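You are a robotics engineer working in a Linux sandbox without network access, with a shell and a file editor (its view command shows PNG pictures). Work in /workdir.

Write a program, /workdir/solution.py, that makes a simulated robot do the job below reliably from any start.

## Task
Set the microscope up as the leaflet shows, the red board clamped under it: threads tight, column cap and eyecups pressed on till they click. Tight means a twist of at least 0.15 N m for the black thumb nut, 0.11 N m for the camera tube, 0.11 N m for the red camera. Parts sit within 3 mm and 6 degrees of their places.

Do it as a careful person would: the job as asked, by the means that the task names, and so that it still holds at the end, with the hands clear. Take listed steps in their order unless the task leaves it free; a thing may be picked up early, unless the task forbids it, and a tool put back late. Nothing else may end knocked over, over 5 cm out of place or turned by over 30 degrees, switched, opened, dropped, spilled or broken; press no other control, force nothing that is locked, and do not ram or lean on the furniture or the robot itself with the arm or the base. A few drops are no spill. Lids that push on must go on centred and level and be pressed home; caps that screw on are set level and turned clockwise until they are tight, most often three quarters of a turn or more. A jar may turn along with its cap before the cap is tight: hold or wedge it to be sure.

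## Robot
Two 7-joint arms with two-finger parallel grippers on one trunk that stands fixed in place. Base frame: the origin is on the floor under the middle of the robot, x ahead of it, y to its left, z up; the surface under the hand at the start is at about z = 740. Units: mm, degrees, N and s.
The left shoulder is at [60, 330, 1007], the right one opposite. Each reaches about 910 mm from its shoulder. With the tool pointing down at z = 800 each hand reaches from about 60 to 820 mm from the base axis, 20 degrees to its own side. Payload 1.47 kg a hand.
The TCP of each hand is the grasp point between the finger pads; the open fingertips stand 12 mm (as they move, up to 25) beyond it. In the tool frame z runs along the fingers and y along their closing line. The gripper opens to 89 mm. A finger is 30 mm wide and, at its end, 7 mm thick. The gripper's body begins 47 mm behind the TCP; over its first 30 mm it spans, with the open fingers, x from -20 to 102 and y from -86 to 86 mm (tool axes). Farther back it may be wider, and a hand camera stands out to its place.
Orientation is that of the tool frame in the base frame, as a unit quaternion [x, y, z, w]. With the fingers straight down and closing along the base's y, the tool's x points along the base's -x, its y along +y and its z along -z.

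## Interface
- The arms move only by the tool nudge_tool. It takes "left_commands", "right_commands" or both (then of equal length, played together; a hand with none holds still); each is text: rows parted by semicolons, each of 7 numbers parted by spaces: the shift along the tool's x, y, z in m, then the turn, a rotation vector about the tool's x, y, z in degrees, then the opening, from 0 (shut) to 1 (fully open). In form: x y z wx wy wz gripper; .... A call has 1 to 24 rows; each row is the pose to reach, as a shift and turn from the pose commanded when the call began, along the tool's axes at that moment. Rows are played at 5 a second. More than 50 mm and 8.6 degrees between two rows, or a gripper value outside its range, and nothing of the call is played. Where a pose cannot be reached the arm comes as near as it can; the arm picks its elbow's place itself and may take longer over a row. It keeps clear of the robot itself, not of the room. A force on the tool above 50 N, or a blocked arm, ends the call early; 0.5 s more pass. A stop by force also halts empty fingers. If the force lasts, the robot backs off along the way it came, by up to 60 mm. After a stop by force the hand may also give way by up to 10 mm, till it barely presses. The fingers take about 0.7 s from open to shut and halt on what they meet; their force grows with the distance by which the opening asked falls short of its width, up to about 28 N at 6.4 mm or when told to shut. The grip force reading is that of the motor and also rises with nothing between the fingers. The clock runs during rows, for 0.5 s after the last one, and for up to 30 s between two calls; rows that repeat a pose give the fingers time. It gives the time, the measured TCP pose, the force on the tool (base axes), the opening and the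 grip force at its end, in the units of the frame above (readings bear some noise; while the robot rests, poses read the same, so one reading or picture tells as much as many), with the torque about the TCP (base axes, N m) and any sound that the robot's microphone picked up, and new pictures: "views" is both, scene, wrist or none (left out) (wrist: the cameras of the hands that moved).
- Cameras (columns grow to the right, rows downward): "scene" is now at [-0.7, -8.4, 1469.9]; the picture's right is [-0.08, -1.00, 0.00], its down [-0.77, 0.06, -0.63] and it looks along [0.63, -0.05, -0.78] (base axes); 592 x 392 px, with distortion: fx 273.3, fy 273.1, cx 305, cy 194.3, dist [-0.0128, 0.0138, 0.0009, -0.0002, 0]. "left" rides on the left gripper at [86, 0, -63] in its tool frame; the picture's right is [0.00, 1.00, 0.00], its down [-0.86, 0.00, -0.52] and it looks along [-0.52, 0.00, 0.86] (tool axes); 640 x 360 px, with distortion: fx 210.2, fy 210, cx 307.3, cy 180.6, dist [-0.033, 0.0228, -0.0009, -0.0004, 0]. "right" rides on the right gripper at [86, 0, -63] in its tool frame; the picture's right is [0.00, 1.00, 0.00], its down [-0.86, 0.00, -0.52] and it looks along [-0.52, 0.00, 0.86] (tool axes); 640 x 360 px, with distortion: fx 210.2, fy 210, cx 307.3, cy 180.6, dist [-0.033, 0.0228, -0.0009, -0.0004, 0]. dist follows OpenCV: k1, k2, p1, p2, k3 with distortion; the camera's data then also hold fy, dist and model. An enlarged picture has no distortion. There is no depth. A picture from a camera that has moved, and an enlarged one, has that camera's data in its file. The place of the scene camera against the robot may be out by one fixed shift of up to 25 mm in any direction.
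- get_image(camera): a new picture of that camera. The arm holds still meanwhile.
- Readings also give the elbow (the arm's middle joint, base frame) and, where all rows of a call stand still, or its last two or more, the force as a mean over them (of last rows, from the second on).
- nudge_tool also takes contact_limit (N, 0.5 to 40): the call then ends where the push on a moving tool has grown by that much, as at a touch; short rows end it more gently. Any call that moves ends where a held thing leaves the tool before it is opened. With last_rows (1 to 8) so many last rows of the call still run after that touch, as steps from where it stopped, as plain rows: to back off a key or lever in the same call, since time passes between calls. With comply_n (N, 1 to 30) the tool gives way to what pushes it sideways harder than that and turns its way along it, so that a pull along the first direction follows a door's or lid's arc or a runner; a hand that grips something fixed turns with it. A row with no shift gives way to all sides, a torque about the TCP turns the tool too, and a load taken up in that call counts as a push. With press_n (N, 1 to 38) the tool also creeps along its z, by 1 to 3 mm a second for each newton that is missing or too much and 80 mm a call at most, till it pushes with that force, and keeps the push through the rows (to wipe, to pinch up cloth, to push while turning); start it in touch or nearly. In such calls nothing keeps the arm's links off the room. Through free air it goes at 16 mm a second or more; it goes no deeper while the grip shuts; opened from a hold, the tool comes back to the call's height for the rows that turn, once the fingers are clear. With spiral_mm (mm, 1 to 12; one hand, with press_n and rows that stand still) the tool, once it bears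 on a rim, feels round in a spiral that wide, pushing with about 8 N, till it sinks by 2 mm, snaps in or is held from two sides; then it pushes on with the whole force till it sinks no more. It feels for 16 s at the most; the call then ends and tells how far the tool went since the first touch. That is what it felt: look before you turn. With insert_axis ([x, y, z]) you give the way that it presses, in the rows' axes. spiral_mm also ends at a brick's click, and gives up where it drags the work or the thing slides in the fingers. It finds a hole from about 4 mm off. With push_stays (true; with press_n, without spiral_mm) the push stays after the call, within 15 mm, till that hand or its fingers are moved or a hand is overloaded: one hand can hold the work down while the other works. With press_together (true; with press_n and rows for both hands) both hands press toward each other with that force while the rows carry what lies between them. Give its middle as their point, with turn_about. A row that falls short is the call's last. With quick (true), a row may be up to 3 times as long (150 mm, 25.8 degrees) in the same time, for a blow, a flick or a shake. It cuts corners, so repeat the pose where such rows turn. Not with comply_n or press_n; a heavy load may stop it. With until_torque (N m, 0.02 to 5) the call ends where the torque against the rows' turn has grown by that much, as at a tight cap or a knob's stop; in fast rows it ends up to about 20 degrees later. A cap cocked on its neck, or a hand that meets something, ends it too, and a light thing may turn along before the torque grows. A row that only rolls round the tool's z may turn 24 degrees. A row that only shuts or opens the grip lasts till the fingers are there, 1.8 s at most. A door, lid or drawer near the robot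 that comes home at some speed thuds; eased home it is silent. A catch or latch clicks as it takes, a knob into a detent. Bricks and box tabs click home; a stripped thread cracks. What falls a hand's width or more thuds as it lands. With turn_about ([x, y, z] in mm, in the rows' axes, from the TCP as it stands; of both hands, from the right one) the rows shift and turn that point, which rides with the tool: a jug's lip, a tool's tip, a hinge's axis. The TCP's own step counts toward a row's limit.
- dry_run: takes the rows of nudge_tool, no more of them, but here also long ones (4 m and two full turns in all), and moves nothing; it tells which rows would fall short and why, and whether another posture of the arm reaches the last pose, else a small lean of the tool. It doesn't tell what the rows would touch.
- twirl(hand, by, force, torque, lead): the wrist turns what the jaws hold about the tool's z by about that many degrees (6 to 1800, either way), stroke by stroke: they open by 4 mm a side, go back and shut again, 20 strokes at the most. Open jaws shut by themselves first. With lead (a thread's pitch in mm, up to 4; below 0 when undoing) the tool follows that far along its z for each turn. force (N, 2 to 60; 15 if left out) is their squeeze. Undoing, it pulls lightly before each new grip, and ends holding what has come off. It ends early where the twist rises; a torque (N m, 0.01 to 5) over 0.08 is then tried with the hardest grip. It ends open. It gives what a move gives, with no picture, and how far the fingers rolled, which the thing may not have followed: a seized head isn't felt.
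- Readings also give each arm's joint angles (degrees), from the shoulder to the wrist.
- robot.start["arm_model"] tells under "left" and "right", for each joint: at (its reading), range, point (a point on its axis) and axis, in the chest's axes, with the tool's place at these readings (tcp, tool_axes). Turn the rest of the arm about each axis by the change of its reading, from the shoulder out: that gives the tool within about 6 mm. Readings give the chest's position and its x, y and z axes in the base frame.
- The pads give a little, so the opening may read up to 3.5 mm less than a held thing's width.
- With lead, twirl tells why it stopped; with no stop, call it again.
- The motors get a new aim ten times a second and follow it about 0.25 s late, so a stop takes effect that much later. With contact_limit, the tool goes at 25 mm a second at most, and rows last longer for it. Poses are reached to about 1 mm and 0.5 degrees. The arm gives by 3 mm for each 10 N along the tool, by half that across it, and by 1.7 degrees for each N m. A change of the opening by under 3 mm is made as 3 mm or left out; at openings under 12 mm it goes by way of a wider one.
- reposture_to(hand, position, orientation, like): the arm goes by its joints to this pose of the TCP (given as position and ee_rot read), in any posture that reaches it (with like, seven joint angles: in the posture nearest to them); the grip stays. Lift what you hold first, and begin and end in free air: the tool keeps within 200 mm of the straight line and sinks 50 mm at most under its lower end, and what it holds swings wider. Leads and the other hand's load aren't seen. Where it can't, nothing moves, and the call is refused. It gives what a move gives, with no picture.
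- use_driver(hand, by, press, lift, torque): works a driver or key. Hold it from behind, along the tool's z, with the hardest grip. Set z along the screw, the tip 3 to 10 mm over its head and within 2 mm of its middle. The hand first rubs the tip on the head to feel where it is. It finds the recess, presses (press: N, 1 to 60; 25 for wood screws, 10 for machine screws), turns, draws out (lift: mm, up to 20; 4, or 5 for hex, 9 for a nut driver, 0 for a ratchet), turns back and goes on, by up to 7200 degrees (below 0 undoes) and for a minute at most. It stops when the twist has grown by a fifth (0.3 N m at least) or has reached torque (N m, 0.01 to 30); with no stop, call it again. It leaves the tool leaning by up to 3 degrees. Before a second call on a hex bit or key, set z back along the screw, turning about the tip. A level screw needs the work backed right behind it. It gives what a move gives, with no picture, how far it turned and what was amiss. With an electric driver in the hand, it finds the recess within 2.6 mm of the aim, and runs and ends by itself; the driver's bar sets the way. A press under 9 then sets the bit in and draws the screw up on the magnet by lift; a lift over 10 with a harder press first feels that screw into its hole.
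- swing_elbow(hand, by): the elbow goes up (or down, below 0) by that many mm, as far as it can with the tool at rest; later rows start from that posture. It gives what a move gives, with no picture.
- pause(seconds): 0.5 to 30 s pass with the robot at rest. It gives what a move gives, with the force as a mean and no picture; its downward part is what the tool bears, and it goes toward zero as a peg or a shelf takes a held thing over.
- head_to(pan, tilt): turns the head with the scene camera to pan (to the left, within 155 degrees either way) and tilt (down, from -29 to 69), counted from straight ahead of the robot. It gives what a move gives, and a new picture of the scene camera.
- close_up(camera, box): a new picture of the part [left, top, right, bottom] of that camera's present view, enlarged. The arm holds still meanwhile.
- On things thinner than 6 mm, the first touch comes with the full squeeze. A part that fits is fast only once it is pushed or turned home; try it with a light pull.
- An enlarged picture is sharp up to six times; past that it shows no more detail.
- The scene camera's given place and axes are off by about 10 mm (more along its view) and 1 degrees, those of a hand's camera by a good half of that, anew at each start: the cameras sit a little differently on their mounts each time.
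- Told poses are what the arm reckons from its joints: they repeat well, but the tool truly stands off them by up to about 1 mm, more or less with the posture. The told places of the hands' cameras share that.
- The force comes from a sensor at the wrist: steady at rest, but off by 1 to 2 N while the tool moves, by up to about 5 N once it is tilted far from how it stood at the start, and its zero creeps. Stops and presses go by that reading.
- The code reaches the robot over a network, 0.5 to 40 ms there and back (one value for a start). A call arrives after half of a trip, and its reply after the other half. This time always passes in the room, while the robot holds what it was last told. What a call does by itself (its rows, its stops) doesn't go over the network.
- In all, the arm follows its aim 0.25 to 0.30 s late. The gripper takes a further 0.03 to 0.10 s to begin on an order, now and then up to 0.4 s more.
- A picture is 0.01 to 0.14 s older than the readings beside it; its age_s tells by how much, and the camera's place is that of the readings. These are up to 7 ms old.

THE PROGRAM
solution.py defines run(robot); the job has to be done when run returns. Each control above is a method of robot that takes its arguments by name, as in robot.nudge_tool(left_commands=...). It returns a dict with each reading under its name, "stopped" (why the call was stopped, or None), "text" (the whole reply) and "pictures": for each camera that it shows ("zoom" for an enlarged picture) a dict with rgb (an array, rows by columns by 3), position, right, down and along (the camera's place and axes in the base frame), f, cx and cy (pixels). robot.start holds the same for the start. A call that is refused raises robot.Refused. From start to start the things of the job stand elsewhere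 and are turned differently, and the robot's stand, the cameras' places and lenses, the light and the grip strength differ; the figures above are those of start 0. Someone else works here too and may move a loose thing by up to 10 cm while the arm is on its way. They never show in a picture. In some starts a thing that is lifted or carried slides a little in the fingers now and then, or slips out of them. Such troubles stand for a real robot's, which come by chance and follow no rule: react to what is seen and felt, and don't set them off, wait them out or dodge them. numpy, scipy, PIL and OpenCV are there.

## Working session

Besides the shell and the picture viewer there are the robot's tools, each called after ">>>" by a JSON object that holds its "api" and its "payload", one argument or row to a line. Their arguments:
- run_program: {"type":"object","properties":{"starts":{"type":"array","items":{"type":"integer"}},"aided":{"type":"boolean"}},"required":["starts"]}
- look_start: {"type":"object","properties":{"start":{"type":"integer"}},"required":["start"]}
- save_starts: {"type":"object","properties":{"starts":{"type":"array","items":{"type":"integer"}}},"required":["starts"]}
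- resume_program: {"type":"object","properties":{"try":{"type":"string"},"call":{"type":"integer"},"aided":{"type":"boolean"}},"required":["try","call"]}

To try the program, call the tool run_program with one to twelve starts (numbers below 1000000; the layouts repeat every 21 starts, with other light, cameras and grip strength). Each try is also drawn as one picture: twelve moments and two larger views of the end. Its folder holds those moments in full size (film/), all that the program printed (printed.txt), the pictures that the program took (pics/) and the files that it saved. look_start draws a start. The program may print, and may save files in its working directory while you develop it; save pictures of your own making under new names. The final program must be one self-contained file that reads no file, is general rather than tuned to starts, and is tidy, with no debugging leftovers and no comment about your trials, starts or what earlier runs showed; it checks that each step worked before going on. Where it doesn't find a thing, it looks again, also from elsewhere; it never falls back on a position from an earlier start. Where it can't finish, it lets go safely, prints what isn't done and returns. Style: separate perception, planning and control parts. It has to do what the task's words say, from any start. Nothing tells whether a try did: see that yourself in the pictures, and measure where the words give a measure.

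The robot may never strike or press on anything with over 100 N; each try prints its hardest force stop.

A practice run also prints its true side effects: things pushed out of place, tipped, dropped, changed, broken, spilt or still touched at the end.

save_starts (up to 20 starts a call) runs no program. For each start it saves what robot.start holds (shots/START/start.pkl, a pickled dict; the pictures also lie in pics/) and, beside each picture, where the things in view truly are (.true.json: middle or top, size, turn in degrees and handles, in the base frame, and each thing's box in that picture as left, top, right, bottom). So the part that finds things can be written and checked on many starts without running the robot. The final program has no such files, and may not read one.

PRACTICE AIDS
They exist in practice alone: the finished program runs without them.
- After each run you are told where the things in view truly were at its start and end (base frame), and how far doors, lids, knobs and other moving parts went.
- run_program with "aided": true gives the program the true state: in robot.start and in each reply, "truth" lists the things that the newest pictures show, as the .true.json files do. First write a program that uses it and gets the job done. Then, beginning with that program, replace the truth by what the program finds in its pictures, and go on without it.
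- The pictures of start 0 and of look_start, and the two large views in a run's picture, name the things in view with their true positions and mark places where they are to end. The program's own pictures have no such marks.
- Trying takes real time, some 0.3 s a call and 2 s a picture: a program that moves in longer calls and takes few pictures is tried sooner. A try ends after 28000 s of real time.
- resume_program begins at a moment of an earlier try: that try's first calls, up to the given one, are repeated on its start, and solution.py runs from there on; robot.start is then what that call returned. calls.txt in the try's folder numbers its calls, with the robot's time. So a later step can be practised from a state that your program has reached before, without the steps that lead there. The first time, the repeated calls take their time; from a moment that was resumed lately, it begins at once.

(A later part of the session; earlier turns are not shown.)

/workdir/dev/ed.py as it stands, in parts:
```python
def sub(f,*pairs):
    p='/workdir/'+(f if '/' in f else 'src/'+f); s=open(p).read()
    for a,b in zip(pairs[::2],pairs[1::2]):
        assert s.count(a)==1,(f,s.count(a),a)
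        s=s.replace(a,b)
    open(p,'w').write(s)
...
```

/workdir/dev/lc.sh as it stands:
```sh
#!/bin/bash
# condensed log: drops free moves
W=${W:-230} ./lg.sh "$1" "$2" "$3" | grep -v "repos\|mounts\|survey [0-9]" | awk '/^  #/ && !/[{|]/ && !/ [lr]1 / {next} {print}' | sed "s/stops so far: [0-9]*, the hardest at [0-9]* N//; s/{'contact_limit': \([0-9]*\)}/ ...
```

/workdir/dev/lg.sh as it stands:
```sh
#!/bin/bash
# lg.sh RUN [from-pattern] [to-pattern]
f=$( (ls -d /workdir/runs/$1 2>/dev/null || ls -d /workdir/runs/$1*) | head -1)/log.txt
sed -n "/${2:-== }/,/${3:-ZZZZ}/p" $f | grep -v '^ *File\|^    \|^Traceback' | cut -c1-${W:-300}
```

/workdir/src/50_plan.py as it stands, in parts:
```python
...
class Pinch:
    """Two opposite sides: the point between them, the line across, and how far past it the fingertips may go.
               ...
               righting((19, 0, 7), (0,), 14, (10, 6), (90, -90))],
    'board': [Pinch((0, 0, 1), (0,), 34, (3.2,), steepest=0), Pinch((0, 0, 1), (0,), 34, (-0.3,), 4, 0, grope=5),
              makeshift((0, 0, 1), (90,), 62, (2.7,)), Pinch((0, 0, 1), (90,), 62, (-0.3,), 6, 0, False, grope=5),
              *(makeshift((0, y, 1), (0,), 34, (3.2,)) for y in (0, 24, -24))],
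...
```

>>> {"api": "run_program", "payload": {
  "starts": [36,34,29,24,27,28,30,32,38,39,40,23],
  "aided": true
}}

```text
start 36: the program ran to its end; ended at 539 s after 315 calls; force stops 0; side effects: none; picture: runs/028_start36/film.png
truly, at the start (base frame, mm): blue board holder middle [667.0, -243.0, 757.0], turned -84.0 degrees; red logic board middle [535.0, -244.0, 755.0], turned -80.0 degrees; toe clamp middle [548.0, -323.0, 757.0], turned -80.0 degrees; toe clamp middle [560.0, -389.0, 757.0], turned -80.0 degrees; height sleeve middle [884.0, 8.0, 795.0], turned 139.0 degrees; focus arm middle [721.0, 386.0, 776.0], turned 40.0 degrees; zoom body middle [743.0, 166.0, 794.0], turned -174.0 degrees; binocular head middle [449.0, 240.0, 785.0], turned 153.0 degrees; eyepiece middle [855.0, 242.0, 764.0], turned -45.0 degrees; eyepiece middle [498.0, 422.0, 764.0], turned -118.0 degrees; spot lamp middle [771.0, -340.0, 787.0], turned 173.0 degrees; spot lamp middle [779.0, -259.0, 787.0], turned -51.0 degrees; black thumb nut middle [474.0, 69.0, 746.0], turned -68.0 degrees; black thumb nut middle [511.0, -559.0, 746.0], turned -20.0 degrees; column cap middle [721.0, -437.0, 748.0], turned -63.0 degrees; rubber eyecup middle [436.0, -54.0, 747.0], turned 107.0 degrees
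truly, at the end (base frame, mm): blue board holder middle [602.0, -40.0, 777.0], turned -90.0 degrees; red logic board middle [539.0, -253.0, 755.0], turned -81.0 degrees; toe clamp middle [548.0, -323.0, 757.0], turned -80.0 degrees; toe clamp middle [560.0, -389.0, 757.0], turned -80.0 degrees; height sleeve middle [884.0, 8.0, 795.0], turned 139.0 degrees; focus arm middle [721.0, 386.0, 776.0], turned 40.0 degrees; zoom body middle [743.0, 166.0, 794.0], turned -174.0 degrees; binocular head middle [449.0, 240.0, 785.0], turned 153.0 degrees; eyepiece middle [855.0, 242.0, 764.0], turned -45.0 degrees; eyepiece middle [498.0, 422.0, 764.0], turned -118.0 degrees; spot lamp middle [771.0, -340.0, 787.0], turned 173.0 degrees; spot lamp middle [779.0, -259.0, 787.0], turned -51.0 degrees; black thumb nut middle [474.0, 69.0, 746.0], turned -68.0 degrees; black thumb nut middle [511.0, -559.0, 746.0], turned -20.0 degrees; column cap middle [721.0, -437.0, 748.0], turned -63.0 degrees; rubber eyecup middle [436.0, -54.0, 747.0], turned 107.0 degrees
67 board: it has slid too far in the fingers
116 board: it has slid too far in the fingers
163 board: it has slid too far in the fingers
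210 board: it has slid too far in the fingers
259 board: it has slid too far in the fingers
306 board: it has slid too far in the fingers
315 Stopped: it has slid too far in the fingers.
315 Not done: board; left clamp; right clamp; left nut; right nut; sleeve; arm; cap; zoom; head; left eyepiece; right eyepiece; left eyecup; right eyecup; tube; camera; left lamp; right lamp
315 calls 315 placed 1 real 837s

start 34: the program ran to its end; ended at 1910 s after 986 calls; force stops 0; side effects: none; picture: runs/028_start34/film.png
truly, at the start (base frame, mm): blue board holder middle [641.0, -151.0, 757.0], turned -89.0 degrees; red logic board middle [544.0, -178.0, 755.0], turned -93.0 degrees; toe clamp middle [541.0, -258.0, 757.0], turned -93.0 degrees; toe clamp middle [538.0, -324.0, 757.0], turned -93.0 degrees; height sleeve middle [894.0, 216.0, 795.0], turned -171.0 degrees; focus arm middle [701.0, 485.0, 780.0], turned -76.0 degrees; zoom body middle [666.0, 340.0, 794.0], turned 174.0 degrees; binocular head middle [462.0, 84.0, 785.0], turned 100.0 degrees; eyepiece middle [494.0, 481.0, 764.0], turned 106.0 degrees; eyepiece middle [437.0, 485.0, 764.0], turned -10.0 degrees; spot lamp middle [738.0, -179.0, 787.0], turned 118.0 degrees; spot lamp middle [659.0, -393.0, 787.0], turned 158.0 degrees; black thumb nut middle [427.0, -324.0, 750.0], turned -27.0 degrees; black thumb nut middle [811.0, -44.0, 746.0], turned -78.0 degrees; column cap middle [507.0, -429.0, 752.0], turned 72.0 degrees; rubber eyecup middle [774.0, -266.0, 747.0], turned 87.0 degrees
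truly, at the end (base frame, mm): blue board holder middle [602.0, 61.0, 777.0], turned 90.0 degrees; red logic board middle [602.0, 61.0, 776.0], turned -90.0 degrees; toe clamp middle [603.0, 104.0, 780.0], turned 95.0 degrees; toe clamp middle [601.0, 18.0, 780.0], turned 94.0 degrees; height sleeve middle [699.0, 60.0, 825.0], turned 180.0 degrees; focus arm middle [645.0, 60.0, 909.0], turned -90.0 degrees; zoom body middle [609.0, 61.0, 915.0], turned -91.0 degrees; binocular head middle [588.0, 61.0, 993.0], turned -91.0 degrees; eyepiece middle [548.0, 31.0, 1033.0], turned -180.0 degrees; eyepiece middle [549.0, 93.0, 1033.0], turned 162.0 degrees; spot lamp middle [472.0, -49.0, 787.0], turned 0.0 degrees; spot lamp middle [659.0, -393.0, 787.0], turned 158.0 degrees; black thumb nut middle [602.0, 17.0, 791.0], turned -161.0 degrees; black thumb nut middle [602.0, 105.0, 791.0], turned -82.0 degrees; rubber eyecup middle [536.0, 93.0, 1055.0], turned -139.0 degrees; rubber eyecup middle [535.0, 31.0, 1055.0], turned 0.0 degrees
707 tube: it is not where it was
829 camera: it is no longer on its thread
865 camera: it is not found, or no hand can take it
895 camera: it is not where it was
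929 camera: it is not found, or no hand can take it
957 camera: it is not found, or no hand can take it
985 camera: it is not found, or no hand can take it
986 Stopped: it is not found, or no hand can take it.
986 Not done: camera; left lamp; right lamp
986 calls 986 placed 16 real 2877s

start 29: the program ran to its end; ended at 2030 s after 1066 calls; force stops 0; side effects: none; picture: runs/028_start29/film.png
truly, at the start (base frame, mm): blue board holder middle [682.0, -283.0, 757.0], turned 106.0 degrees; red logic board middle [563.0, -238.0, 755.0], turned -93.0 degrees; toe clamp middle [560.0, -318.0, 757.0], turned -93.0 degrees; toe clamp middle [556.0, -385.0, 757.0], turned -93.0 degrees; height sleeve middle [646.0, 176.0, 795.0], turned -30.0 degrees; focus arm middle [551.0, 363.0, 776.0], turned 85.0 degrees; zoom body middle [878.0, 27.0, 794.0], turned -51.0 degrees; binocular head middle [819.0, 166.0, 785.0], turned 118.0 degrees; eyepiece middle [492.0, 57.0, 764.0], turned -36.0 degrees; eyepiece middle [447.0, 279.0, 764.0], turned 157.0 degrees; spot lamp middle [783.0, -325.0, 787.0], turned 37.0 degrees; spot lamp middle [793.0, -232.0, 787.0], turned 18.0 degrees; black thumb nut middle [498.0, 0.0, 746.0], turned 97.0 degrees; black thumb nut middle [490.0, -401.0, 752.0], turned -105.0 degrees; column cap middle [766.0, -430.0, 748.0], turned 0.0 degrees; rubber eyecup middle [434.0, -140.0, 747.0], turned -4.0 degrees
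truly, at the end (base frame, mm): blue board holder middle [602.0, -40.0, 777.0], turned 90.0 degrees; red logic board middle [602.0, -40.0, 776.0], turned -90.0 degrees; toe clamp middle [602.0, 4.0, 780.0], turned -90.0 degrees; toe clamp middle [602.0, -83.0, 780.0], turned -91.0 degrees; height sleeve middle [699.0, -40.0, 825.0], turned -90.0 degrees; focus arm middle [645.0, -40.0, 909.0], turned -90.0 degrees; zoom body middle [609.0, -39.0, 915.0], turned -91.0 degrees; binocular head middle [588.0, -39.0, 993.0], turned -92.0 degrees; eyepiece middle [548.0, -69.0, 1033.0], turned 156.0 degrees; eyepiece middle [549.0, -7.0, 1033.0], turned -104.0 degrees; spot lamp middle [602.0, -123.0, 807.0], turned 90.0 degrees; spot lamp middle [602.0, 44.0, 807.0], turned -90.0 degrees; black thumb nut middle [602.0, 4.0, 791.0], turned 99.0 degrees; black thumb nut middle [602.0, -84.0, 791.0], turned -147.0 degrees; column cap middle [699.0, -40.0, 953.0], turned 0.0 degrees; rubber eyecup middle [537.0, -7.0, 1055.0], turned -8.0 degrees
503 zoom: it slipped out of the fingers
673 left eyepiece: it slipped out of the fingers
714 left eyepiece: it slipped out of the fingers
1066 The microscope is set up.
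1066 calls 1066 placed 19 real 3055s

start 24: the program ran to its end; ended at 525 s after 316 calls; force stops 0; side effects: none; picture: runs/028_start24/film.png
truly, at the start (base frame, mm): blue board holder middle [664.0, -289.0, 757.0], turned 93.0 degrees; red logic board middle [543.0, -279.0, 755.0], turned -91.0 degrees; toe clamp middle [542.0, -359.0, 757.0], turned -91.0 degrees; toe clamp middle [541.0, -426.0, 757.0], turned -91.0 degrees; height sleeve middle [829.0, -50.0, 795.0], turned -96.0 degrees; focus arm middle [767.0, 360.0, 776.0], turned -154.0 degrees; zoom body middle [807.0, 111.0, 794.0], turned -121.0 degrees; binocular head middle [582.0, 142.0, 791.0], turned -90.0 degrees; eyepiece middle [527.0, 351.0, 764.0], turned 125.0 degrees; eyepiece middle [466.0, 31.0, 764.0], turned 20.0 degrees; spot lamp middle [625.0, -517.0, 787.0], turned 112.0 degrees; spot lamp middle [689.0, -449.0, 787.0], turned 176.0 degrees; black thumb nut middle [748.0, -421.0, 746.0], turned -15.0 degrees; black thumb nut middle [776.0, -151.0, 746.0], turned 100.0 degrees; column cap middle [489.0, -458.0, 754.0], turned -56.0 degrees; rubber eyecup middle [767.0, -275.0, 747.0], turned 138.0 degrees
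truly, at the end (base frame, mm): blue board holder middle [602.0, -89.0, 777.0], turned 90.0 degrees; red logic board middle [547.0, -282.0, 755.0], turned -91.0 degrees; toe clamp middle [542.0, -359.0, 757.0], turned -91.0 degrees; toe clamp middle [541.0, -426.0, 757.0], turned -91.0 degrees; height sleeve middle [829.0, -50.0, 795.0], turned -96.0 degrees; focus arm middle [767.0, 360.0, 776.0], turned -154.0 degrees; zoom body middle [807.0, 111.0, 794.0], turned -121.0 degrees; binocular head middle [582.0, 142.0, 791.0], turned -90.0 degrees; eyepiece middle [527.0, 351.0, 764.0], turned 125.0 degrees; eyepiece middle [466.0, 31.0, 764.0], turned 20.0 degrees; spot lamp middle [625.0, -517.0, 787.0], turned 112.0 degrees; spot lamp middle [689.0, -449.0, 787.0], turned 176.0 degrees; black thumb nut middle [748.0, -421.0, 746.0], turned -15.0 degrees; black thumb nut middle [776.0, -151.0, 746.0], turned 100.0 degrees; column cap middle [489.0, -458.0, 754.0], turned -56.0 degrees; rubber eyecup middle [767.0, -275.0, 747.0], turned 138.0 degrees
68 board: it has slid too far in the fingers
117 board: it has slid too far in the fingers
164 board: it has slid too far in the fingers
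211 board: it has slid too far in the fingers
260 board: it has slid too far in the fingers
307 board: it has slid too far in the fingers
316 Stopped: it has slid too far in the fingers.
316 Not done: board; left clamp; right clamp; left nut; right nut; sleeve; arm; cap; zoom; head; left eyepiece; right eyepiece; left eyecup; right eyecup; tube; camera; left lamp; right lamp
316 calls 316 placed 1 real 785s

start 27: the program ran to its end; ended at 617 s after 343 calls; force stops 0; side effects: none; picture: runs/028_start27/film.png
truly, at the start (base frame, mm): blue board holder middle [645.0, -261.0, 757.0], turned -92.0 degrees; red logic board middle [526.0, -242.0, 755.0], turned -87.0 degrees; toe clamp middle [531.0, -321.0, 757.0], turned -87.0 degrees; toe clamp middle [534.0, -388.0, 757.0], turned -87.0 degrees; height sleeve middle [705.0, 124.0, 795.0], turned -29.0 degrees; focus arm middle [733.0, 351.0, 776.0], turned -152.0 degrees; zoom body middle [460.0, 64.0, 794.0], turned -73.0 degrees; binocular head middle [553.0, 186.0, 791.0], turned -92.0 degrees; eyepiece middle [490.0, 324.0, 764.0], turned -8.0 degrees; eyepiece middle [438.0, 312.0, 764.0], turned 139.0 degrees; spot lamp middle [778.0, -176.0, 787.0], turned 89.0 degrees; spot lamp middle [810.0, -8.0, 787.0], turned 74.0 degrees; black thumb nut middle [467.0, -148.0, 746.0], turned -95.0 degrees; black thumb nut middle [525.0, -468.0, 752.0], turned -103.0 degrees; column cap middle [673.0, -373.0, 748.0], turned 82.0 degrees; rubber eyecup middle [491.0, -71.0, 747.0], turned -46.0 degrees
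truly, at the end (base frame, mm): blue board holder middle [602.0, -40.0, 777.0], turned -90.0 degrees; red logic board middle [531.0, -241.0, 755.0], turned -87.0 degrees; toe clamp middle [531.0, -321.0, 757.0], turned -87.0 degrees; toe clamp middle [534.0, -388.0, 757.0], turned -87.0 degrees; height sleeve middle [705.0, 124.0, 795.0], turned -29.0 degrees; focus arm middle [733.0, 351.0, 776.0], turned -152.0 degrees; zoom body middle [460.0, 64.0, 794.0], turned -73.0 degrees; binocular head middle [553.0, 186.0, 791.0], turned -92.0 degrees; eyepiece middle [490.0, 324.0, 764.0], turned -8.0 degrees; eyepiece middle [438.0, 312.0, 764.0], turned 139.0 degrees; spot lamp middle [778.0, -176.0, 787.0], turned 89.0 degrees; spot lamp middle [810.0, -8.0, 787.0], turned 74.0 degrees; black thumb nut middle [467.0, -148.0, 746.0], turned -95.0 degrees; black thumb nut middle [525.0, -468.0, 752.0], turned -103.0 degrees; column cap middle [673.0, -373.0, 748.0], turned 82.0 degrees; rubber eyecup middle [491.0, -71.0, 747.0], turned -46.0 degrees
97 board: it has slid too far in the fingers
144 board: it has slid too far in the fingers
191 board: it has slid too far in the fingers
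240 board: it has slid too far in the fingers
287 board: it has slid too far in the fingers
334 board: it has slid too far in the fingers
343 Stopped: it has slid too far in the fingers.
343 Not done: board; left clamp; right clamp; left nut; right nut; sleeve; arm; cap; zoom; head; left eyepiece; right eyepiece; left eyecup; right eyecup; tube; camera; left lamp; right lamp
343 calls 343 placed 1 real 895s

start 28: the program ran to its end; ended at 642 s after 363 calls; force stops 0; side effects: none; picture: runs/028_start28/film.png
truly, at the start (base frame, mm): blue board holder middle [838.0, 36.0, 757.0], turned -46.0 degrees; red logic board middle [545.0, -255.0, 755.0], turned -90.0 degrees; toe clamp middle [545.0, -335.0, 757.0], turned -90.0 degrees; toe clamp middle [544.0, -402.0, 757.0], turned -90.0 degrees; height sleeve middle [707.0, 126.0, 795.0], turned 168.0 degrees; focus arm middle [742.0, 398.0, 774.0], turned -65.0 degrees; zoom body middle [658.0, 237.0, 794.0], turned 44.0 degrees; binocular head middle [474.0, 301.0, 776.0], turned 169.0 degrees; eyepiece middle [558.0, 266.0, 764.0], turned -91.0 degrees; eyepiece middle [462.0, -56.0, 764.0], turned 123.0 degrees; spot lamp middle [798.0, -69.0, 787.0], turned -20.0 degrees; spot lamp middle [709.0, -422.0, 787.0], turned 22.0 degrees; black thumb nut middle [649.0, -402.0, 746.0], turned -46.0 degrees; black thumb nut middle [521.0, -582.0, 746.0], turned 150.0 degrees; column cap middle [631.0, -560.0, 748.0], turned -164.0 degrees; rubber eyecup middle [646.0, -250.0, 747.0], turned -105.0 degrees
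truly, at the end (base frame, mm): blue board holder middle [602.0, -40.0, 777.0], turned 90.0 degrees; red logic board middle [546.0, -255.0, 755.0], turned -92.0 degrees; toe clamp middle [545.0, -335.0, 757.0], turned -90.0 degrees; toe clamp middle [544.0, -402.0, 757.0], turned -90.0 degrees; height sleeve middle [707.0, 126.0, 795.0], turned 168.0 degrees; focus arm middle [742.0, 398.0, 774.0], turned -65.0 degrees; zoom body middle [658.0, 237.0, 794.0], turned 44.0 degrees; binocular head middle [474.0, 301.0, 776.0], turned 169.0 degrees; eyepiece middle [558.0, 266.0, 764.0], turned -91.0 degrees; eyepiece middle [462.0, -56.0, 764.0], turned 123.0 degrees; spot lamp middle [798.0, -69.0, 787.0], turned -20.0 degrees; spot lamp middle [709.0, -422.0, 787.0], turned 22.0 degrees; black thumb nut middle [649.0, -402.0, 746.0], turned -46.0 degrees; black thumb nut middle [521.0, -582.0, 746.0], turned 150.0 degrees; column cap middle [631.0, -560.0, 748.0], turned -164.0 degrees; rubber eyecup middle [646.0, -250.0, 747.0], turned -105.0 degrees
117 board: it has slid too far in the fingers
164 board: it has slid too far in the fingers
211 board: it has slid too far in the fingers
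260 board: it has slid too far in the fingers
307 board: it has slid too far in the fingers
354 board: it has slid too far in the fingers
363 Stopped: it has slid too far in the fingers.
363 Not done: board; left clamp; right clamp; left nut; right nut; sleeve; arm; cap; zoom; head; left eyepiece; right eyepiece; left eyecup; right eyecup; tube; camera; left lamp; right lamp
363 calls 363 placed 1 real 925s

start 30: the program ran to its end; ended at 1142 s after 577 calls; force stops 0; side effects: none; picture: runs/028_start30/film.png
truly, at the start (base frame, mm): blue board holder middle [674.0, -164.0, 757.0], turned -96.0 degrees; red logic board middle [568.0, -135.0, 755.0], turned -93.0 degrees; toe clamp middle [564.0, -215.0, 757.0], turned -93.0 degrees; toe clamp middle [560.0, -282.0, 757.0], turned -93.0 degrees; height sleeve middle [482.0, 142.0, 795.0], turned 39.0 degrees; focus arm middle [750.0, 493.0, 777.0], turned -74.0 degrees; zoom body middle [873.0, 117.0, 794.0], turned -62.0 degrees; binocular head middle [766.0, 269.0, 785.0], turned 145.0 degrees; eyepiece middle [638.0, 314.0, 764.0], turned -17.0 degrees; eyepiece middle [505.0, 428.0, 764.0], turned -155.0 degrees; spot lamp middle [825.0, -56.0, 787.0], turned -114.0 degrees; spot lamp middle [759.0, -120.0, 787.0], turned -138.0 degrees; black thumb nut middle [669.0, -316.0, 746.0], turned 92.0 degrees; black thumb nut middle [714.0, -281.0, 746.0], turned -86.0 degrees; column cap middle [449.0, -109.0, 752.0], turned 143.0 degrees; rubber eyecup middle [513.0, -440.0, 747.0], turned -84.0 degrees
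truly, at the end (base frame, mm): blue board holder middle [602.0, 60.0, 777.0], turned -90.0 degrees; red logic board middle [602.0, 60.0, 776.0], turned -90.0 degrees; toe clamp middle [602.0, 105.0, 780.0], turned -89.0 degrees; toe clamp middle [602.0, 17.0, 780.0], turned 88.0 degrees; height sleeve middle [482.0, 142.0, 795.0], turned 39.0 degrees; focus arm middle [456.0, 8.0, 770.0], turned -30.0 degrees; zoom body middle [873.0, 117.0, 794.0], turned -62.0 degrees; binocular head middle [766.0, 269.0, 785.0], turned 145.0 degrees; eyepiece middle [638.0, 314.0, 764.0], turned -17.0 degrees; eyepiece middle [505.0, 428.0, 764.0], turned -155.0 degrees; spot lamp middle [825.0, -56.0, 787.0], turned -114.0 degrees; spot lamp middle [759.0, -120.0, 787.0], turned -138.0 degrees; black thumb nut middle [602.0, 16.0, 791.0], turned -134.0 degrees; black thumb nut middle [602.0, 104.0, 791.0], turned -53.0 degrees; column cap middle [449.0, -109.0, 752.0], turned 143.0 degrees; rubber eyecup middle [513.0, -440.0, 747.0], turned -84.0 degrees
392 left nut: it is not where it was
426 left nut: it is not found, or no hand can take it
454 left nut: it is not found, or no hand can take it
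502 left nut: it is not where it was
543 left nut: it is not where it was
575 left nut: it is not found, or no hand can take it
577 Stopped: it is not found, or no hand can take it.
577 Not done: left nut; sleeve; arm; cap; zoom; head; left eyepiece; right eyepiece; left eyecup; right eyecup; tube; camera; left lamp; right lamp
577 calls 577 placed 5 real 1554s

start 32: the program ran to its end; ended at 1940 s after 998 calls; force stops 0; side effects: none; picture: runs/028_start32/film.png
truly, at the start (base frame, mm): blue board holder middle [763.0, -206.0, 757.0], turned -103.0 degrees; red logic board middle [552.0, -145.0, 755.0], turned -90.0 degrees; toe clamp middle [552.0, -225.0, 757.0], turned -90.0 degrees; toe clamp middle [552.0, -292.0, 757.0], turned -90.0 degrees; height sleeve middle [890.0, 215.0, 795.0], turned 94.0 degrees; focus arm middle [782.0, 400.0, 775.0], turned -135.0 degrees; zoom body middle [496.0, 443.0, 794.0], turned 165.0 degrees; binocular head middle [524.0, 320.0, 791.0], turned 171.0 degrees; eyepiece middle [503.0, 181.0, 764.0], turned -21.0 degrees; eyepiece middle [461.0, 102.0, 764.0], turned -6.0 degrees; spot lamp middle [603.0, -433.0, 787.0], turned 157.0 degrees; spot lamp middle [838.0, 34.0, 787.0], turned -178.0 degrees; black thumb nut middle [433.0, -237.0, 746.0], turned -130.0 degrees; black thumb nut middle [437.0, -21.0, 746.0], turned -96.0 degrees; column cap middle [482.0, -167.0, 754.0], turned -2.0 degrees; rubber eyecup middle [645.0, -256.0, 747.0], turned 18.0 degrees
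truly, at the end (base frame, mm): blue board holder middle [602.0, 60.0, 777.0], turned -90.0 degrees; red logic board middle [602.0, 60.0, 776.0], turned -90.0 degrees; toe clamp middle [602.0, 103.0, 780.0], turned -90.0 degrees; toe clamp middle [602.0, 17.0, 780.0], turned 88.0 degrees; height sleeve middle [699.0, 60.0, 825.0], turned 90.0 degrees; focus arm middle [645.0, 60.0, 909.0], turned -90.0 degrees; zoom body middle [609.0, 61.0, 915.0], turned -91.0 degrees; binocular head middle [587.0, 61.0, 993.0], turned -92.0 degrees; eyepiece middle [549.0, 94.0, 1033.0], turned -23.0 degrees; eyepiece middle [547.0, 32.0, 1033.0], turned 137.0 degrees; spot lamp middle [602.0, -24.0, 807.0], turned 90.0 degrees; spot lamp middle [602.0, 143.0, 807.0], turned -90.0 degrees; black thumb nut middle [602.0, 16.0, 791.0], turned 3.0 degrees; black thumb nut middle [602.0, 104.0, 791.0], turned 145.0 degrees; column cap middle [699.0, 60.0, 953.0], turned 90.0 degrees; rubber eyecup middle [534.0, 32.0, 1055.0], turned 34.0 degrees
720 tube: it is not where it was
758 tube: it is not where it was
998 The microscope is set up.
998 calls 998 placed 19 real 3010s

start 38: the program ran to its end; ended at 1726 s after 918 calls; force stops 0; side effects: none; picture: runs/028_start38/film.png
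truly, at the start (base frame, mm): blue board holder middle [683.0, -212.0, 757.0], turned -41.0 degrees; red logic board middle [552.0, -145.0, 755.0], turned -90.0 degrees; toe clamp middle [552.0, -225.0, 757.0], turned -90.0 degrees; toe clamp middle [552.0, -292.0, 757.0], turned -90.0 degrees; height sleeve middle [839.0, 275.0, 795.0], turned -102.0 degrees; focus arm middle [762.0, 496.0, 770.0], turned 133.0 degrees; zoom body middle [668.0, 247.0, 794.0], turned -108.0 degrees; binocular head middle [452.0, 407.0, 785.0], turned 6.0 degrees; eyepiece middle [775.0, 320.0, 764.0], turned 175.0 degrees; eyepiece middle [596.0, 531.0, 764.0], turned -83.0 degrees; spot lamp middle [792.0, 12.0, 787.0], turned -148.0 degrees; spot lamp middle [799.0, -238.0, 787.0], turned -48.0 degrees; black thumb nut middle [500.0, 75.0, 746.0], turned 95.0 degrees; black thumb nut middle [596.0, -110.0, 747.0], turned -74.0 degrees; column cap middle [794.0, -375.0, 748.0], turned -62.0 degrees; rubber eyecup middle [462.0, -191.0, 753.0], turned 77.0 degrees
truly, at the end (base frame, mm): blue board holder middle [602.0, 60.0, 777.0], turned 90.0 degrees; red logic board middle [602.0, 61.0, 776.0], turned -90.0 degrees; toe clamp middle [603.0, 103.0, 780.0], turned 91.0 degrees; toe clamp middle [601.0, 17.0, 780.0], turned 93.0 degrees; height sleeve middle [699.0, 60.0, 825.0], turned -91.0 degrees; focus arm middle [645.0, 61.0, 909.0], turned -90.0 degrees; zoom body middle [609.0, 61.0, 915.0], turned -91.0 degrees; binocular head middle [587.0, 61.0, 993.0], turned -92.0 degrees; eyepiece middle [547.0, 32.0, 1033.0], turned 29.0 degrees; eyepiece middle [549.0, 94.0, 1033.0], turned -51.0 degrees; spot lamp middle [602.0, 144.0, 807.0], turned -90.0 degrees; spot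 lamp middle [602.0, -24.0, 807.0], turned 90.0 degrees; black thumb nut middle [602.0, 104.0, 791.0], turned -11.0 degrees; black thumb nut middle [602.0, 16.0, 791.0], turned 8.0 degrees; column cap middle [699.0, 60.0, 953.0], turned 0.0 degrees; rubber eyecup middle [536.0, 94.0, 1055.0], turned 68.0 degrees
918 The microscope is set up.
918 calls 918 placed 19 real 2761s

start 39: the program ran to its end; ended at 1747 s after 943 calls; force stops 0; side effects: none; picture: runs/028_start39/film.png
truly, at the start (base frame, mm): blue board holder middle [656.0, -198.0, 757.0], turned -87.0 degrees; red logic board middle [551.0, -161.0, 755.0], turned -96.0 degrees; toe clamp middle [542.0, -240.0, 757.0], turned -96.0 degrees; toe clamp middle [535.0, -307.0, 757.0], turned -96.0 degrees; height sleeve middle [919.0, 167.0, 795.0], turned -149.0 degrees; focus arm middle [703.0, 452.0, 780.0], turned -90.0 degrees; zoom body middle [706.0, 337.0, 794.0], turned 15.0 degrees; binocular head middle [547.0, 322.0, 791.0], turned 11.0 degrees; eyepiece middle [487.0, 48.0, 764.0], turned 74.0 degrees; eyepiece middle [482.0, 436.0, 764.0], turned -99.0 degrees; spot lamp middle [808.0, -21.0, 787.0], turned -115.0 degrees; spot lamp middle [819.0, -300.0, 787.0], turned 24.0 degrees; black thumb nut middle [492.0, 123.0, 746.0], turned 79.0 degrees; black thumb nut middle [733.0, -167.0, 746.0], turned -179.0 degrees; column cap middle [474.0, -486.0, 748.0], turned 55.0 degrees; rubber eyecup middle [460.0, -166.0, 753.0], turned -121.0 degrees
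truly, at the end (base frame, mm): blue board holder middle [602.0, 60.0, 777.0], turned -90.0 degrees; red logic board middle [602.0, 61.0, 776.0], turned -90.0 degrees; toe clamp middle [602.0, 104.0, 780.0], turned 91.0 degrees; toe clamp middle [602.0, 16.0, 780.0], turned 89.0 degrees; height sleeve middle [699.0, 60.0, 825.0], turned 91.0 degrees; focus arm middle [645.0, 60.0, 909.0], turned -90.0 degrees; zoom body middle [609.0, 61.0, 915.0], turned -91.0 degrees; binocular head middle [588.0, 61.0, 993.0], turned -92.0 degrees; eyepiece middle [547.0, 32.0, 1033.0], turned -165.0 degrees; eyepiece middle [550.0, 94.0, 1033.0], turned 15.0 degrees; spot lamp middle [602.0, 144.0, 807.0], turned -90.0 degrees; spot lamp middle [602.0, -23.0, 807.0], turned 90.0 degrees; black thumb nut middle [602.0, 104.0, 791.0], turned 115.0 degrees; black thumb nut middle [602.0, 16.0, 791.0], turned 159.0 degrees; rubber eyecup middle [535.0, 32.0, 1055.0], turned 84.0 degrees; rubber eyecup middle [537.0, 94.0, 1055.0], turned 77.0 degrees
943 The microscope is set up.
943 calls 943 placed 19 real 2801s

start 40: the program ran to its end; ended at 2465 s after 1259 calls; force stops 0; side effects: none; picture: runs/028_start40/film.png
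truly, at the start (base frame, mm): blue board holder middle [699.0, -293.0, 757.0], turned -180.0 degrees; red logic board middle [547.0, -284.0, 755.0], turned -91.0 degrees; toe clamp middle [546.0, -364.0, 757.0], turned -91.0 degrees; toe clamp middle [545.0, -431.0, 757.0], turned -91.0 degrees; height sleeve middle [450.0, 287.0, 795.0], turned -61.0 degrees; focus arm middle [798.0, 322.0, 771.0], turned 51.0 degrees; zoom body middle [703.0, 180.0, 794.0], turned -63.0 degrees; binocular head middle [449.0, 49.0, 785.0], turned -88.0 degrees; eyepiece middle [606.0, 454.0, 764.0], turned 10.0 degrees; eyepiece middle [513.0, 366.0, 764.0], turned 147.0 degrees; spot lamp middle [815.0, -140.0, 787.0], turned 36.0 degrees; spot lamp middle [764.0, -367.0, 787.0], turned 140.0 degrees; black thumb nut middle [416.0, -100.0, 746.0], turned 3.0 degrees; black thumb nut middle [589.0, -391.0, 749.0], turned 163.0 degrees; column cap middle [693.0, -423.0, 748.0], turned 67.0 degrees; rubber eyecup middle [488.0, -92.0, 747.0], turned 48.0 degrees
truly, at the end (base frame, mm): blue board holder middle [602.0, -40.0, 777.0], turned -90.0 degrees; red logic board middle [603.0, -40.0, 776.0], turned -91.0 degrees; toe clamp middle [602.0, 3.0, 780.0], turned 87.0 degrees; toe clamp middle [602.0, -83.0, 780.0], turned 88.0 degrees; height sleeve middle [699.0, -39.0, 825.0], turned 90.0 degrees; focus arm middle [645.0, -40.0, 909.0], turned -90.0 degrees; zoom body middle [609.0, -40.0, 915.0], turned -89.0 degrees; binocular head middle [588.0, -41.0, 993.0], turned -88.0 degrees; eyepiece middle [550.0, -73.0, 1033.0], turned -157.0 degrees; eyepiece middle [547.0, -11.0, 1033.0], turned 133.0 degrees; spot lamp middle [602.0, 44.0, 807.0], turned -90.0 degrees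; spot lamp middle [602.0, -123.0, 807.0], turned 90.0 degrees; black thumb nut middle [602.0, 4.0, 791.0], turned 54.0 degrees; black thumb nut middle [602.0, -84.0, 791.0], turned 130.0 degrees; column cap middle [699.0, -40.0, 953.0], turned 90.0 degrees; rubber eyecup middle [535.0, -12.0, 1055.0], turned -84.0 degrees
599 left eyepiece: it slipped out of the fingers
863 camera: it slipped out of the fingers
904 camera: it slipped out of the fingers
1020 left lamp: it has slid too far in the fingers
1069 left lamp: the arm did not get there
1114 left lamp: the arm did not get there
1159 left lamp: the arm did not get there
1259 The microscope is set up.
1259 calls 1259 placed 19 real 3583s

start 23: the program ran to its end; ended at 1737 s after 927 calls; force stops 0; side effects: none; picture: runs/028_start23/film.png
truly, at the start (base frame, mm): blue board holder middle [674.0, -278.0, 757.0], turned -94.0 degrees; red logic board middle [551.0, -235.0, 755.0], turned -86.0 degrees; toe clamp middle [556.0, -315.0, 757.0], turned -86.0 degrees; toe clamp middle [561.0, -382.0, 757.0], turned -86.0 degrees; height sleeve middle [778.0, 52.0, 795.0], turned -73.0 degrees; focus arm middle [805.0, 246.0, 778.0], turned -13.0 degrees; zoom body middle [565.0, 347.0, 794.0], turned 59.0 degrees; binocular head middle [461.0, 166.0, 791.0], turned 91.0 degrees; eyepiece middle [719.0, 421.0, 764.0], turned -67.0 degrees; eyepiece middle [486.0, 84.0, 764.0], turned -172.0 degrees; spot lamp middle [661.0, -416.0, 787.0], turned 69.0 degrees; spot lamp middle [833.0, -246.0, 787.0], turned -89.0 degrees; black thumb nut middle [508.0, -527.0, 746.0], turned 90.0 degrees; black thumb nut middle [477.0, -5.0, 746.0], turned -38.0 degrees; column cap middle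 [438.0, -294.0, 752.0], turned 0.0 degrees; rubber eyecup middle [452.0, -124.0, 747.0], turned -32.0 degrees
truly, at the end (base frame, mm): blue board holder middle [602.0, -39.0, 777.0], turned -90.0 degrees; red logic board middle [602.0, -39.0, 776.0], turned -90.0 degrees; toe clamp middle [603.0, 5.0, 780.0], turned -90.0 degrees; toe clamp middle [601.0, -83.0, 780.0], turned -91.0 degrees; height sleeve middle [699.0, -39.0, 825.0], turned 0.0 degrees; focus arm middle [645.0, -39.0, 909.0], turned -90.0 degrees; zoom body middle [609.0, -40.0, 915.0], turned -90.0 degrees; binocular head middle [588.0, -40.0, 993.0], turned -91.0 degrees; eyepiece middle [549.0, -8.0, 1033.0], turned 61.0 degrees; eyepiece middle [547.0, -70.0, 1033.0], turned 16.0 degrees; spot lamp middle [602.0, -123.0, 807.0], turned 90.0 degrees; spot lamp middle [602.0, 44.0, 807.0], turned -90.0 degrees; black thumb nut middle [602.0, -83.0, 791.0], turned -104.0 degrees; black thumb nut middle [602.0, 5.0, 791.0], turned -21.0 degrees; column cap middle [699.0, -40.0, 953.0], turned -180.0 degrees; rubber eyecup middle [536.0, -8.0, 1055.0], turned -115.0 degrees
707 tube: it is not where it was
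927 The microscope is set up.
927 calls 927 placed 19 real 2831s
```

```bash
cd /workdir/dev; W=200 ./lc.sh 028_start36 "== board" "TROUBLE" | head -24; for s in 24 27 28 29 38; do grep -m1 -A22 "== board" ../runs/028_start$s/log.txt | grep -E "plan|held" | cut -c1-170| head -2; done
```

```text
== board  call 56  real 417s
 plan 0.6s board right w34 g0/4.0 (533,-245,753 l0 r89 o48)>(601,-39,777 l0 r117 o41)
 refit board True (535.2 -243.3 755.0) tilt 0.0 d (1.4 2.0 0.0) a0.3 q(0.91 0.76) s20
 refit board True (534.8 -243.9 755.0) tilt 0.0 d (-0.4 -0.6 0.0) a0.0 q(0.77 0.78) s21
  #62 t112 r16 p(535.4 -243.9 774.3) F(0.0 0.1 0.6) T(-0.01 0.00 0.00) w48.4 g0 c6 
  #63 t113 r1 p(535.5 -243.8 774.5) F(0.0 0.0 0.7) T(0.01 0.00 0.00) w34.1 g28  
  #64 t115 r9 p(534.5 -244.6 819.0) F(-0.1 -0.1 0.1) T(0.02 0.00 0.00) w34.1 g28 c18 
 held True (-0.2 -0.1 -2.3 0.1 0.0 0.1) q(0.88) s22
 stand True base (601.9 -40.1 740.1 0.0 0.0 -0.2) q(0.67) s24
 placed holder (-0.0 -0.1 0.0 -0.2 0.0 -0.2) q(0.80) s25
 !! TROUBLE it has slid too far in the fingers
 plan 3.8s board right w34 g0/4.0 (543,-279,753 l0 r96 o48)>(601,-89,776 l0 r113 o41)
 held True (0.1 0.1 0.3 -0.1 0.0 0.1) q(0.92) shot 22
 plan 0.7s board right w34 g0/4.0 (526,-241,753 l0 r97 o48)>(601,-40,776 l0 r117 o41)
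 held True (0.0 -0.0 0.2 0.0 0.0 0.0) q(0.89) shot 44
 plan 0.7s board right w34 g0/4.0 (544,-256,753 l0 r98 o48)>(602,-40,777 l0 r118 o41)
 held True (0.0 -0.1 -0.4 0.1 0.2 -0.0) q(0.91) shot 47
 plan 1.8s board right w34 g0/0.0 (562,-237,753 l0 r103 o48)>(602,-39,777 l0 r117 o41)
 held True (0.1 0.0 -0.9 0.0 0.1 0.0) q(0.91) shot 22
 plan 1.3s board right w34 g0/0.0 (551,-144,753 l0 r110 o48)>(600,58,776 l0 r125 o41)
 held True (-0.2 -0.8 -1.9 0.2 -0.1 0.0) q(0.82) shot 44
```

```bash
cd /workdir/dev; cat > /tmp/e2.py <<'E'
from ed import *
sub('50_plan.py',
'''Pinch((0, 0, 1), (0,), 34, (-0.3,), 4, 0, grope=5),
''','''Pinch((0, 0, 1), (0,), 34, (-0.3,), 9, 0, grope=3.6),
''',
'''(-0.3,), 6, 0, False, grope=5),''','''(-0.3,), 9, 0, False, grope=3.6),''')
E
PYTHONPATH=. python3 /tmp/e2.py; export OMP_NUM_THREADS=1 OPENBLAS_NUM_THREADS=1; cat p4.py | cut -c1-250; cat sh.py | cut -c1-250
```

```text
"""p4.py RUN STEP [shot]: replays the planning of a step with the scene of a state or of a survey shot"""
from sh import *
import lib, collections
def world(r,step,shot=None):
    R=rec(r); st=R['states'][step]; sc=Scene(); sc.outline=np.array(st['outline'])
    sc.things=[Thing(KINDS[n],np.array(f)) for n,f in st['things']]; sc.placed={k:sc.things[i] for k,i in st['placed'].items()}
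    if shot is not None:
        s=R['shots'][shot]; T=[Thing(KINDS[n],f) for n,f in s['things']+s['others']]
        sc.placed={k:min((t for t in T if t.kind is p.kind),key=lambda t:np.linalg.norm(t.centre-p.centre)) for k,p in sc.placed.items()}; sc.things=T
    for t in sc.things: t.frame=frame_of(twist_of(t.frame))
    S=R['start']; limbs=[Limb(n,Joints(S['arm_model'][n],S['chest position'])) for n in ('left','right')]
    return sc,Planner(limbs,sc),[s for s in STEPS if s.name==step][0]
def desc(l):
    def v(x):
        s=l.limb.state(x.tool); return '(%d,%d,%d l%d r%d o%d)'%(*x.frame[:3,3],np.hypot(*s[3:5]),l.limb.roll(x.tool)[1],x.opening)
    return '%s w%d g%d/%.1f %s>%s'%(l.limb.name,l.grasp.width,angle_between(l.grasp.tool[:3,2],-Z),l.grasp.cost,v(l.pick),v(l.put))
def trace(verbose=True):
    why=[]; ow=lib.find_way; oc=Limb.copes; op=Planner.passable; orr=RouteSearch.route
    def fw(*a):
        r=ow(*a); why.append('way' if r is not None else 'NOWAY'); return r
    def cp(s,frames,bodies):
        r=oc(s,frames,bodies)
        if not r:
            A,P=(np.array(t) for t in zip(*s.joints.follow(frames))); sp=np.minimum(A-s.joints.low,s.joints.high-A); i,j=np.unravel_index(sp.argmin(),sp.shape)
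            fa=np.insert(np.linspace(P[:,4],P[:,3],7,axis=1),3,55,axis=2)
            why.append('spare %.0f j%d=%.0f @%.0f%% j6min %.0f clear %.0f room %.0f'%(sp.min(),j+1,A[i,j],100*i/len(A),A[:,5].min(),clearance(fa,bodies,30).min(),clearance(fa,s.UNSEEN_ROOM,30).min()))
        return r
    def ps(s,leg,b):
        why.clear(); t=time.time(); r=op(s,leg,b)
        if verbose: print('   ','ok ' if r else 'BAD',desc(leg),' '.join(why),'%.1fs'%(time.time()-t),flush=True)
        return r
    def rt(s,*a):
        t=time.time(); print('  route',s.kind.name,len(s.stations),'stations; holds at source',np.isfinite(s.costs[0]).sum(),'goal',np.isfinite(s.costs[1]).sum(),flush=True); r=orr(s,*a); print('  ->%.1f'%r[0],r[1] and desc(r[1]),'visits',len(s.visit
    lib.find_way=fw; Limb.copes=cp; Planner.passable=ps; RouteSearch.route=rt
if __name__=='__main__':
    sc,P,step=world(sys.argv[1],sys.argv[2],int(sys.argv[3]) if len(sys.argv)>3 else None); trace()
    for t in P.things_for(step)[:1]:
        print(t.kind.name,t.centre,'tilt',angle_between(t.frame[:3,2],Z),'near',[(o.kind.name,o.centre.round()) for o in sc.others(t) if o.distance([t.centre])[0]<110])
        P.first_leg(t,step,sc.others(t))
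"""sh.py RUN shot... [raw] [gN] : overlays of logged fits"""
from lib import *
from PIL import Image
def rundir(r): return '/workdir/runs/'+r if glob.glob('/workdir/runs/'+r) else sorted(glob.glob('/workdir/runs/%s*'%r))[0]
def rec(r): return pickle.load(open(rundir(r)+'/rec.pkl','rb'))
def zooms(r): return sorted(glob.glob(rundir(r)+'/pics/*_zoom.png'),key=lambda f:int(f.split('/')[-1].split('_')[0]))
def view_of_shot(r,R,s):
    Zs=zooms(r); n=sum(x[0]=='close_up' for x in R['replies'])
    p=dict(s['meta'][0]); p['rgb']=np.array(Image.open(Zs[len(Zs)-n+s['index']]).convert('RGB'))
    c=Camera(p,pose()); c.offset=np.zeros(3); c.mount[:]=s['mount']; return View(p,c,s['meta'][1])
if __name__=='__main__':
    r=sys.argv[1]; R=rec(r); ims=[]; g=1.3
    if 'rp' in sys.argv: R['shots']=pickle.load(open('/tmp/shots.pkl','rb'))
    for a in sys.argv[2:]:
        if a[0]=='g': g=float(a[1:])
    for a in sys.argv[2:]:
        if not a[0].isdigit(): continue
        s=R['shots'][int(a.rstrip('r'))]; v=view_of_shot(r,R,s); T=[Thing(KINDS[n],f) for n,f in s['things']]; O=[Thing(KINDS[n],f) for n,f in s['others']]
        im=overlay(v,[] if a[-1]=='r' else T,others=O,gain=g); cv2.putText(im,'%s %s #%d'%(a,s['tag'],s['n']),(4,14),0,.5,(255,255,0),1); ims.append(im)
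    mont(ims,min(len(ims),3 if len(ims)!=4 else 2))
```

```bash
cd /workdir/dev; W=210 ./lc.sh 028_start34 "== camera" "ZZZ" | head -40 | cut -c1-420; grep "screw" ../runs/028_start34/log.txt | cut -c1-900
```

```text
== camera  call 810  real 2516s
 plan 0.4s camera right w46 g21/0.9 (670,-327,740 l21 r286 o60)>(614,60,1046 l22 r135 o69)
 refit camera True (671.8 -329.0 761.5) tilt 0.0 d (1.2 -1.8 -0.0) a0.1 q(0.76 0.45) s174
 refit camera True (672.3 -329.1 761.5) tilt 0.0 d (0.5 -0.1 -0.0) a0.1 q(0.62 0.68) s175
  #817 t1569 r12 p(672.6 -325.8 776.0) F(0.0 -0.8 0.5) T(0.10 0.02 0.02) w59.5 g0 c6 
  #818 t1571 r1 p(672.6 -325.7 775.9) F(-0.1 -1.1 0.6) T(0.13 -0.04 0.02) w45.9 g28  
  #819 t1573 r8 p(672.7 -326.2 815.9) F(0.0 -1.3 -0.9) T(0.15 0.01 0.02) w45.9 g28 c18 
 held True (-2.7 0.1 0.1 -0.2 1.7 0.2) q(0.71) s176
 stand True base (605.5 62.2 740.0 -0.0 -0.0 -0.8) q(0.40) s178
 placed tube (0.9 0.3 -0.0 -0.2 -0.2 -0.0) q(0.63) s179
  #824 t1586 r5 p(617.2 61.6 1093.2) F(-0.7 -0.9 -0.7) T(0.12 -0.06 0.03) w45.9 g28 c8 
  #825 t1589 r14 p(617.7 60.7 1087.2) F(0.0 -0.7 1.4) T(0.07 -0.06 0.03) w45.9 g28 c5 row12 TOUCH
 lower left 4.2
 insert True (0.2 -0.1 4.2)
 !! TROUBLE it is no longer on its thread
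 screw None idle (0.01 0.09) calls 825-829 strokes 1 angle 0 went (0.0 -0.0 -0.5) twists 0 0 0 F (-0 0 2) (-0 0 2)
  #830 t1600 r1 p(617.8 60.5 1086.5) F(-0.6 -1.1 0.9) T(0.11 -0.05 0.05) w9.9 g0  
  #831 t1603 r5 p(612.5 43.3 1133.0) F(-0.5 -1.0 0.6) T(0.09 -0.04 0.04) w9.9 g0 c15 
  #838 t1615 l1 p(546.6 225.5 1050.0) F(-0.2 -0.1 0.2) T(0.01 -0.06 0.00) w88.7 g0  
 stand True base (602.7 60.2 739.9 -0.0 0.0 0.0) q(0.44) s191
 plan 0.8s camera None
 plan 0.8s camera None
 plan 0.8s camera None
 refit camera True (866.3 102.1 763.0) tilt 90.0 d (-0.2 1.0 -0.0) a0.2 q(0.45 0.40 0.35 0.39 0.37 0.41 0.49 0.40 0.37) s204
 plan 0.8s camera None
 plan 0.8s camera None
 plan 0.8s camera None
 plan 0.8s camera None
 plan 0.8s camera None
 plan 0.9s camera None
 !! TROUBLE it is not found, or no hand can take it
 stand True base (602.5 60.0 739.8 -0.0 0.0 0.1) q(0.41) s216
 plan 0.8s camera None
 plan 1.9s camera right w46 g90/3.0 (398,-424,767 l18 r176 o60)>(664,-167,751 l40 r271 o60)
 refit camera False (376.8 -424.8 769.0) tilt 87.1 d (0.0 0.0 0.0) a0.0 q(0.22 0.08 0.09 0.08 0.11 0.06 0.09 0.09 0.10) s229
 !! TROUBLE it is not where it was
  #896 t1719 r1 p(377.4 -377.6 909.7) F(0.0 -1.2 0.5) T(0.14 0.00 0.02) w88.7 g0  
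  #897 t1722 r5 p(379.9 -362.3 957.1) F(0.0 -1.2 0.6) T(0.17 -0.01 0.01) w88.7 g0 c15 
 stand True base (602.4 59.9 739.7 -0.0 0.0 0.2) q(0.36 0.36 0.36) s239
 plan 0.8s camera None
 screw 0.072 idle (0.01 0.06) calls 139-237 strokes 24 angle 3 went (-0.2 0.1 -5.3) twists 0 0 0 4 1 2 6 4 0 4 0 2 2 4 -1 -1 4 1 4 1 1 3 2 3 0 10 7 F (-1 0 4) (2 -1 3) (1 0 4) (0 0 3) (1 -0 3)
 screw 0.364 idle (-0.03 0.07) calls 256-378 strokes 24 angle 75 went (-0.4 -1.4 -6.8) twists 0 0 4 2 4 4 1 1 4 -3 3 -1 4 4 1 1 1 -3 8 -1 1 1 -1 1 4 9 10 11 -3 13 13 12 21 17 20 22 20 25 21 15 14 19 19 18 9 16 12 21 36 40 F (-1 -3 5) (-1 -3 5) (1 1 4) (2 -0 4) (1 -0 1)
 screw 0.241 idle (-0.00 0.00) calls 389-424 strokes 1 angle 87 went (0.1 0.3 -1.2) twists 0 0 0 7 10 9 9 11 11 12 15 16 19 18 17 20 20 19 20 17 18 16 17 21 18 20 17 19 21 21 24 24 F (-0 0 0) (-0 0 0)
 screw 0.17 idle (0.00 -0.01) calls 755-805 strokes 11 angle 89 went (0.1 -0.7 -4.6) twists 0 0 0 4 1 2 -1 2 1 0 0 3 -2 -9 8 16 17 20 F (-0 -2 0) (-1 1 0) (-0 0 1) (-1 0 0) (-1 1 0)
 screw None idle (0.01 0.09) calls 825-829 strokes 1 angle 0 went (0.0 -0.0 -0.5) twists 0 0 0 F (-0 0 2) (-0 0 2)
```

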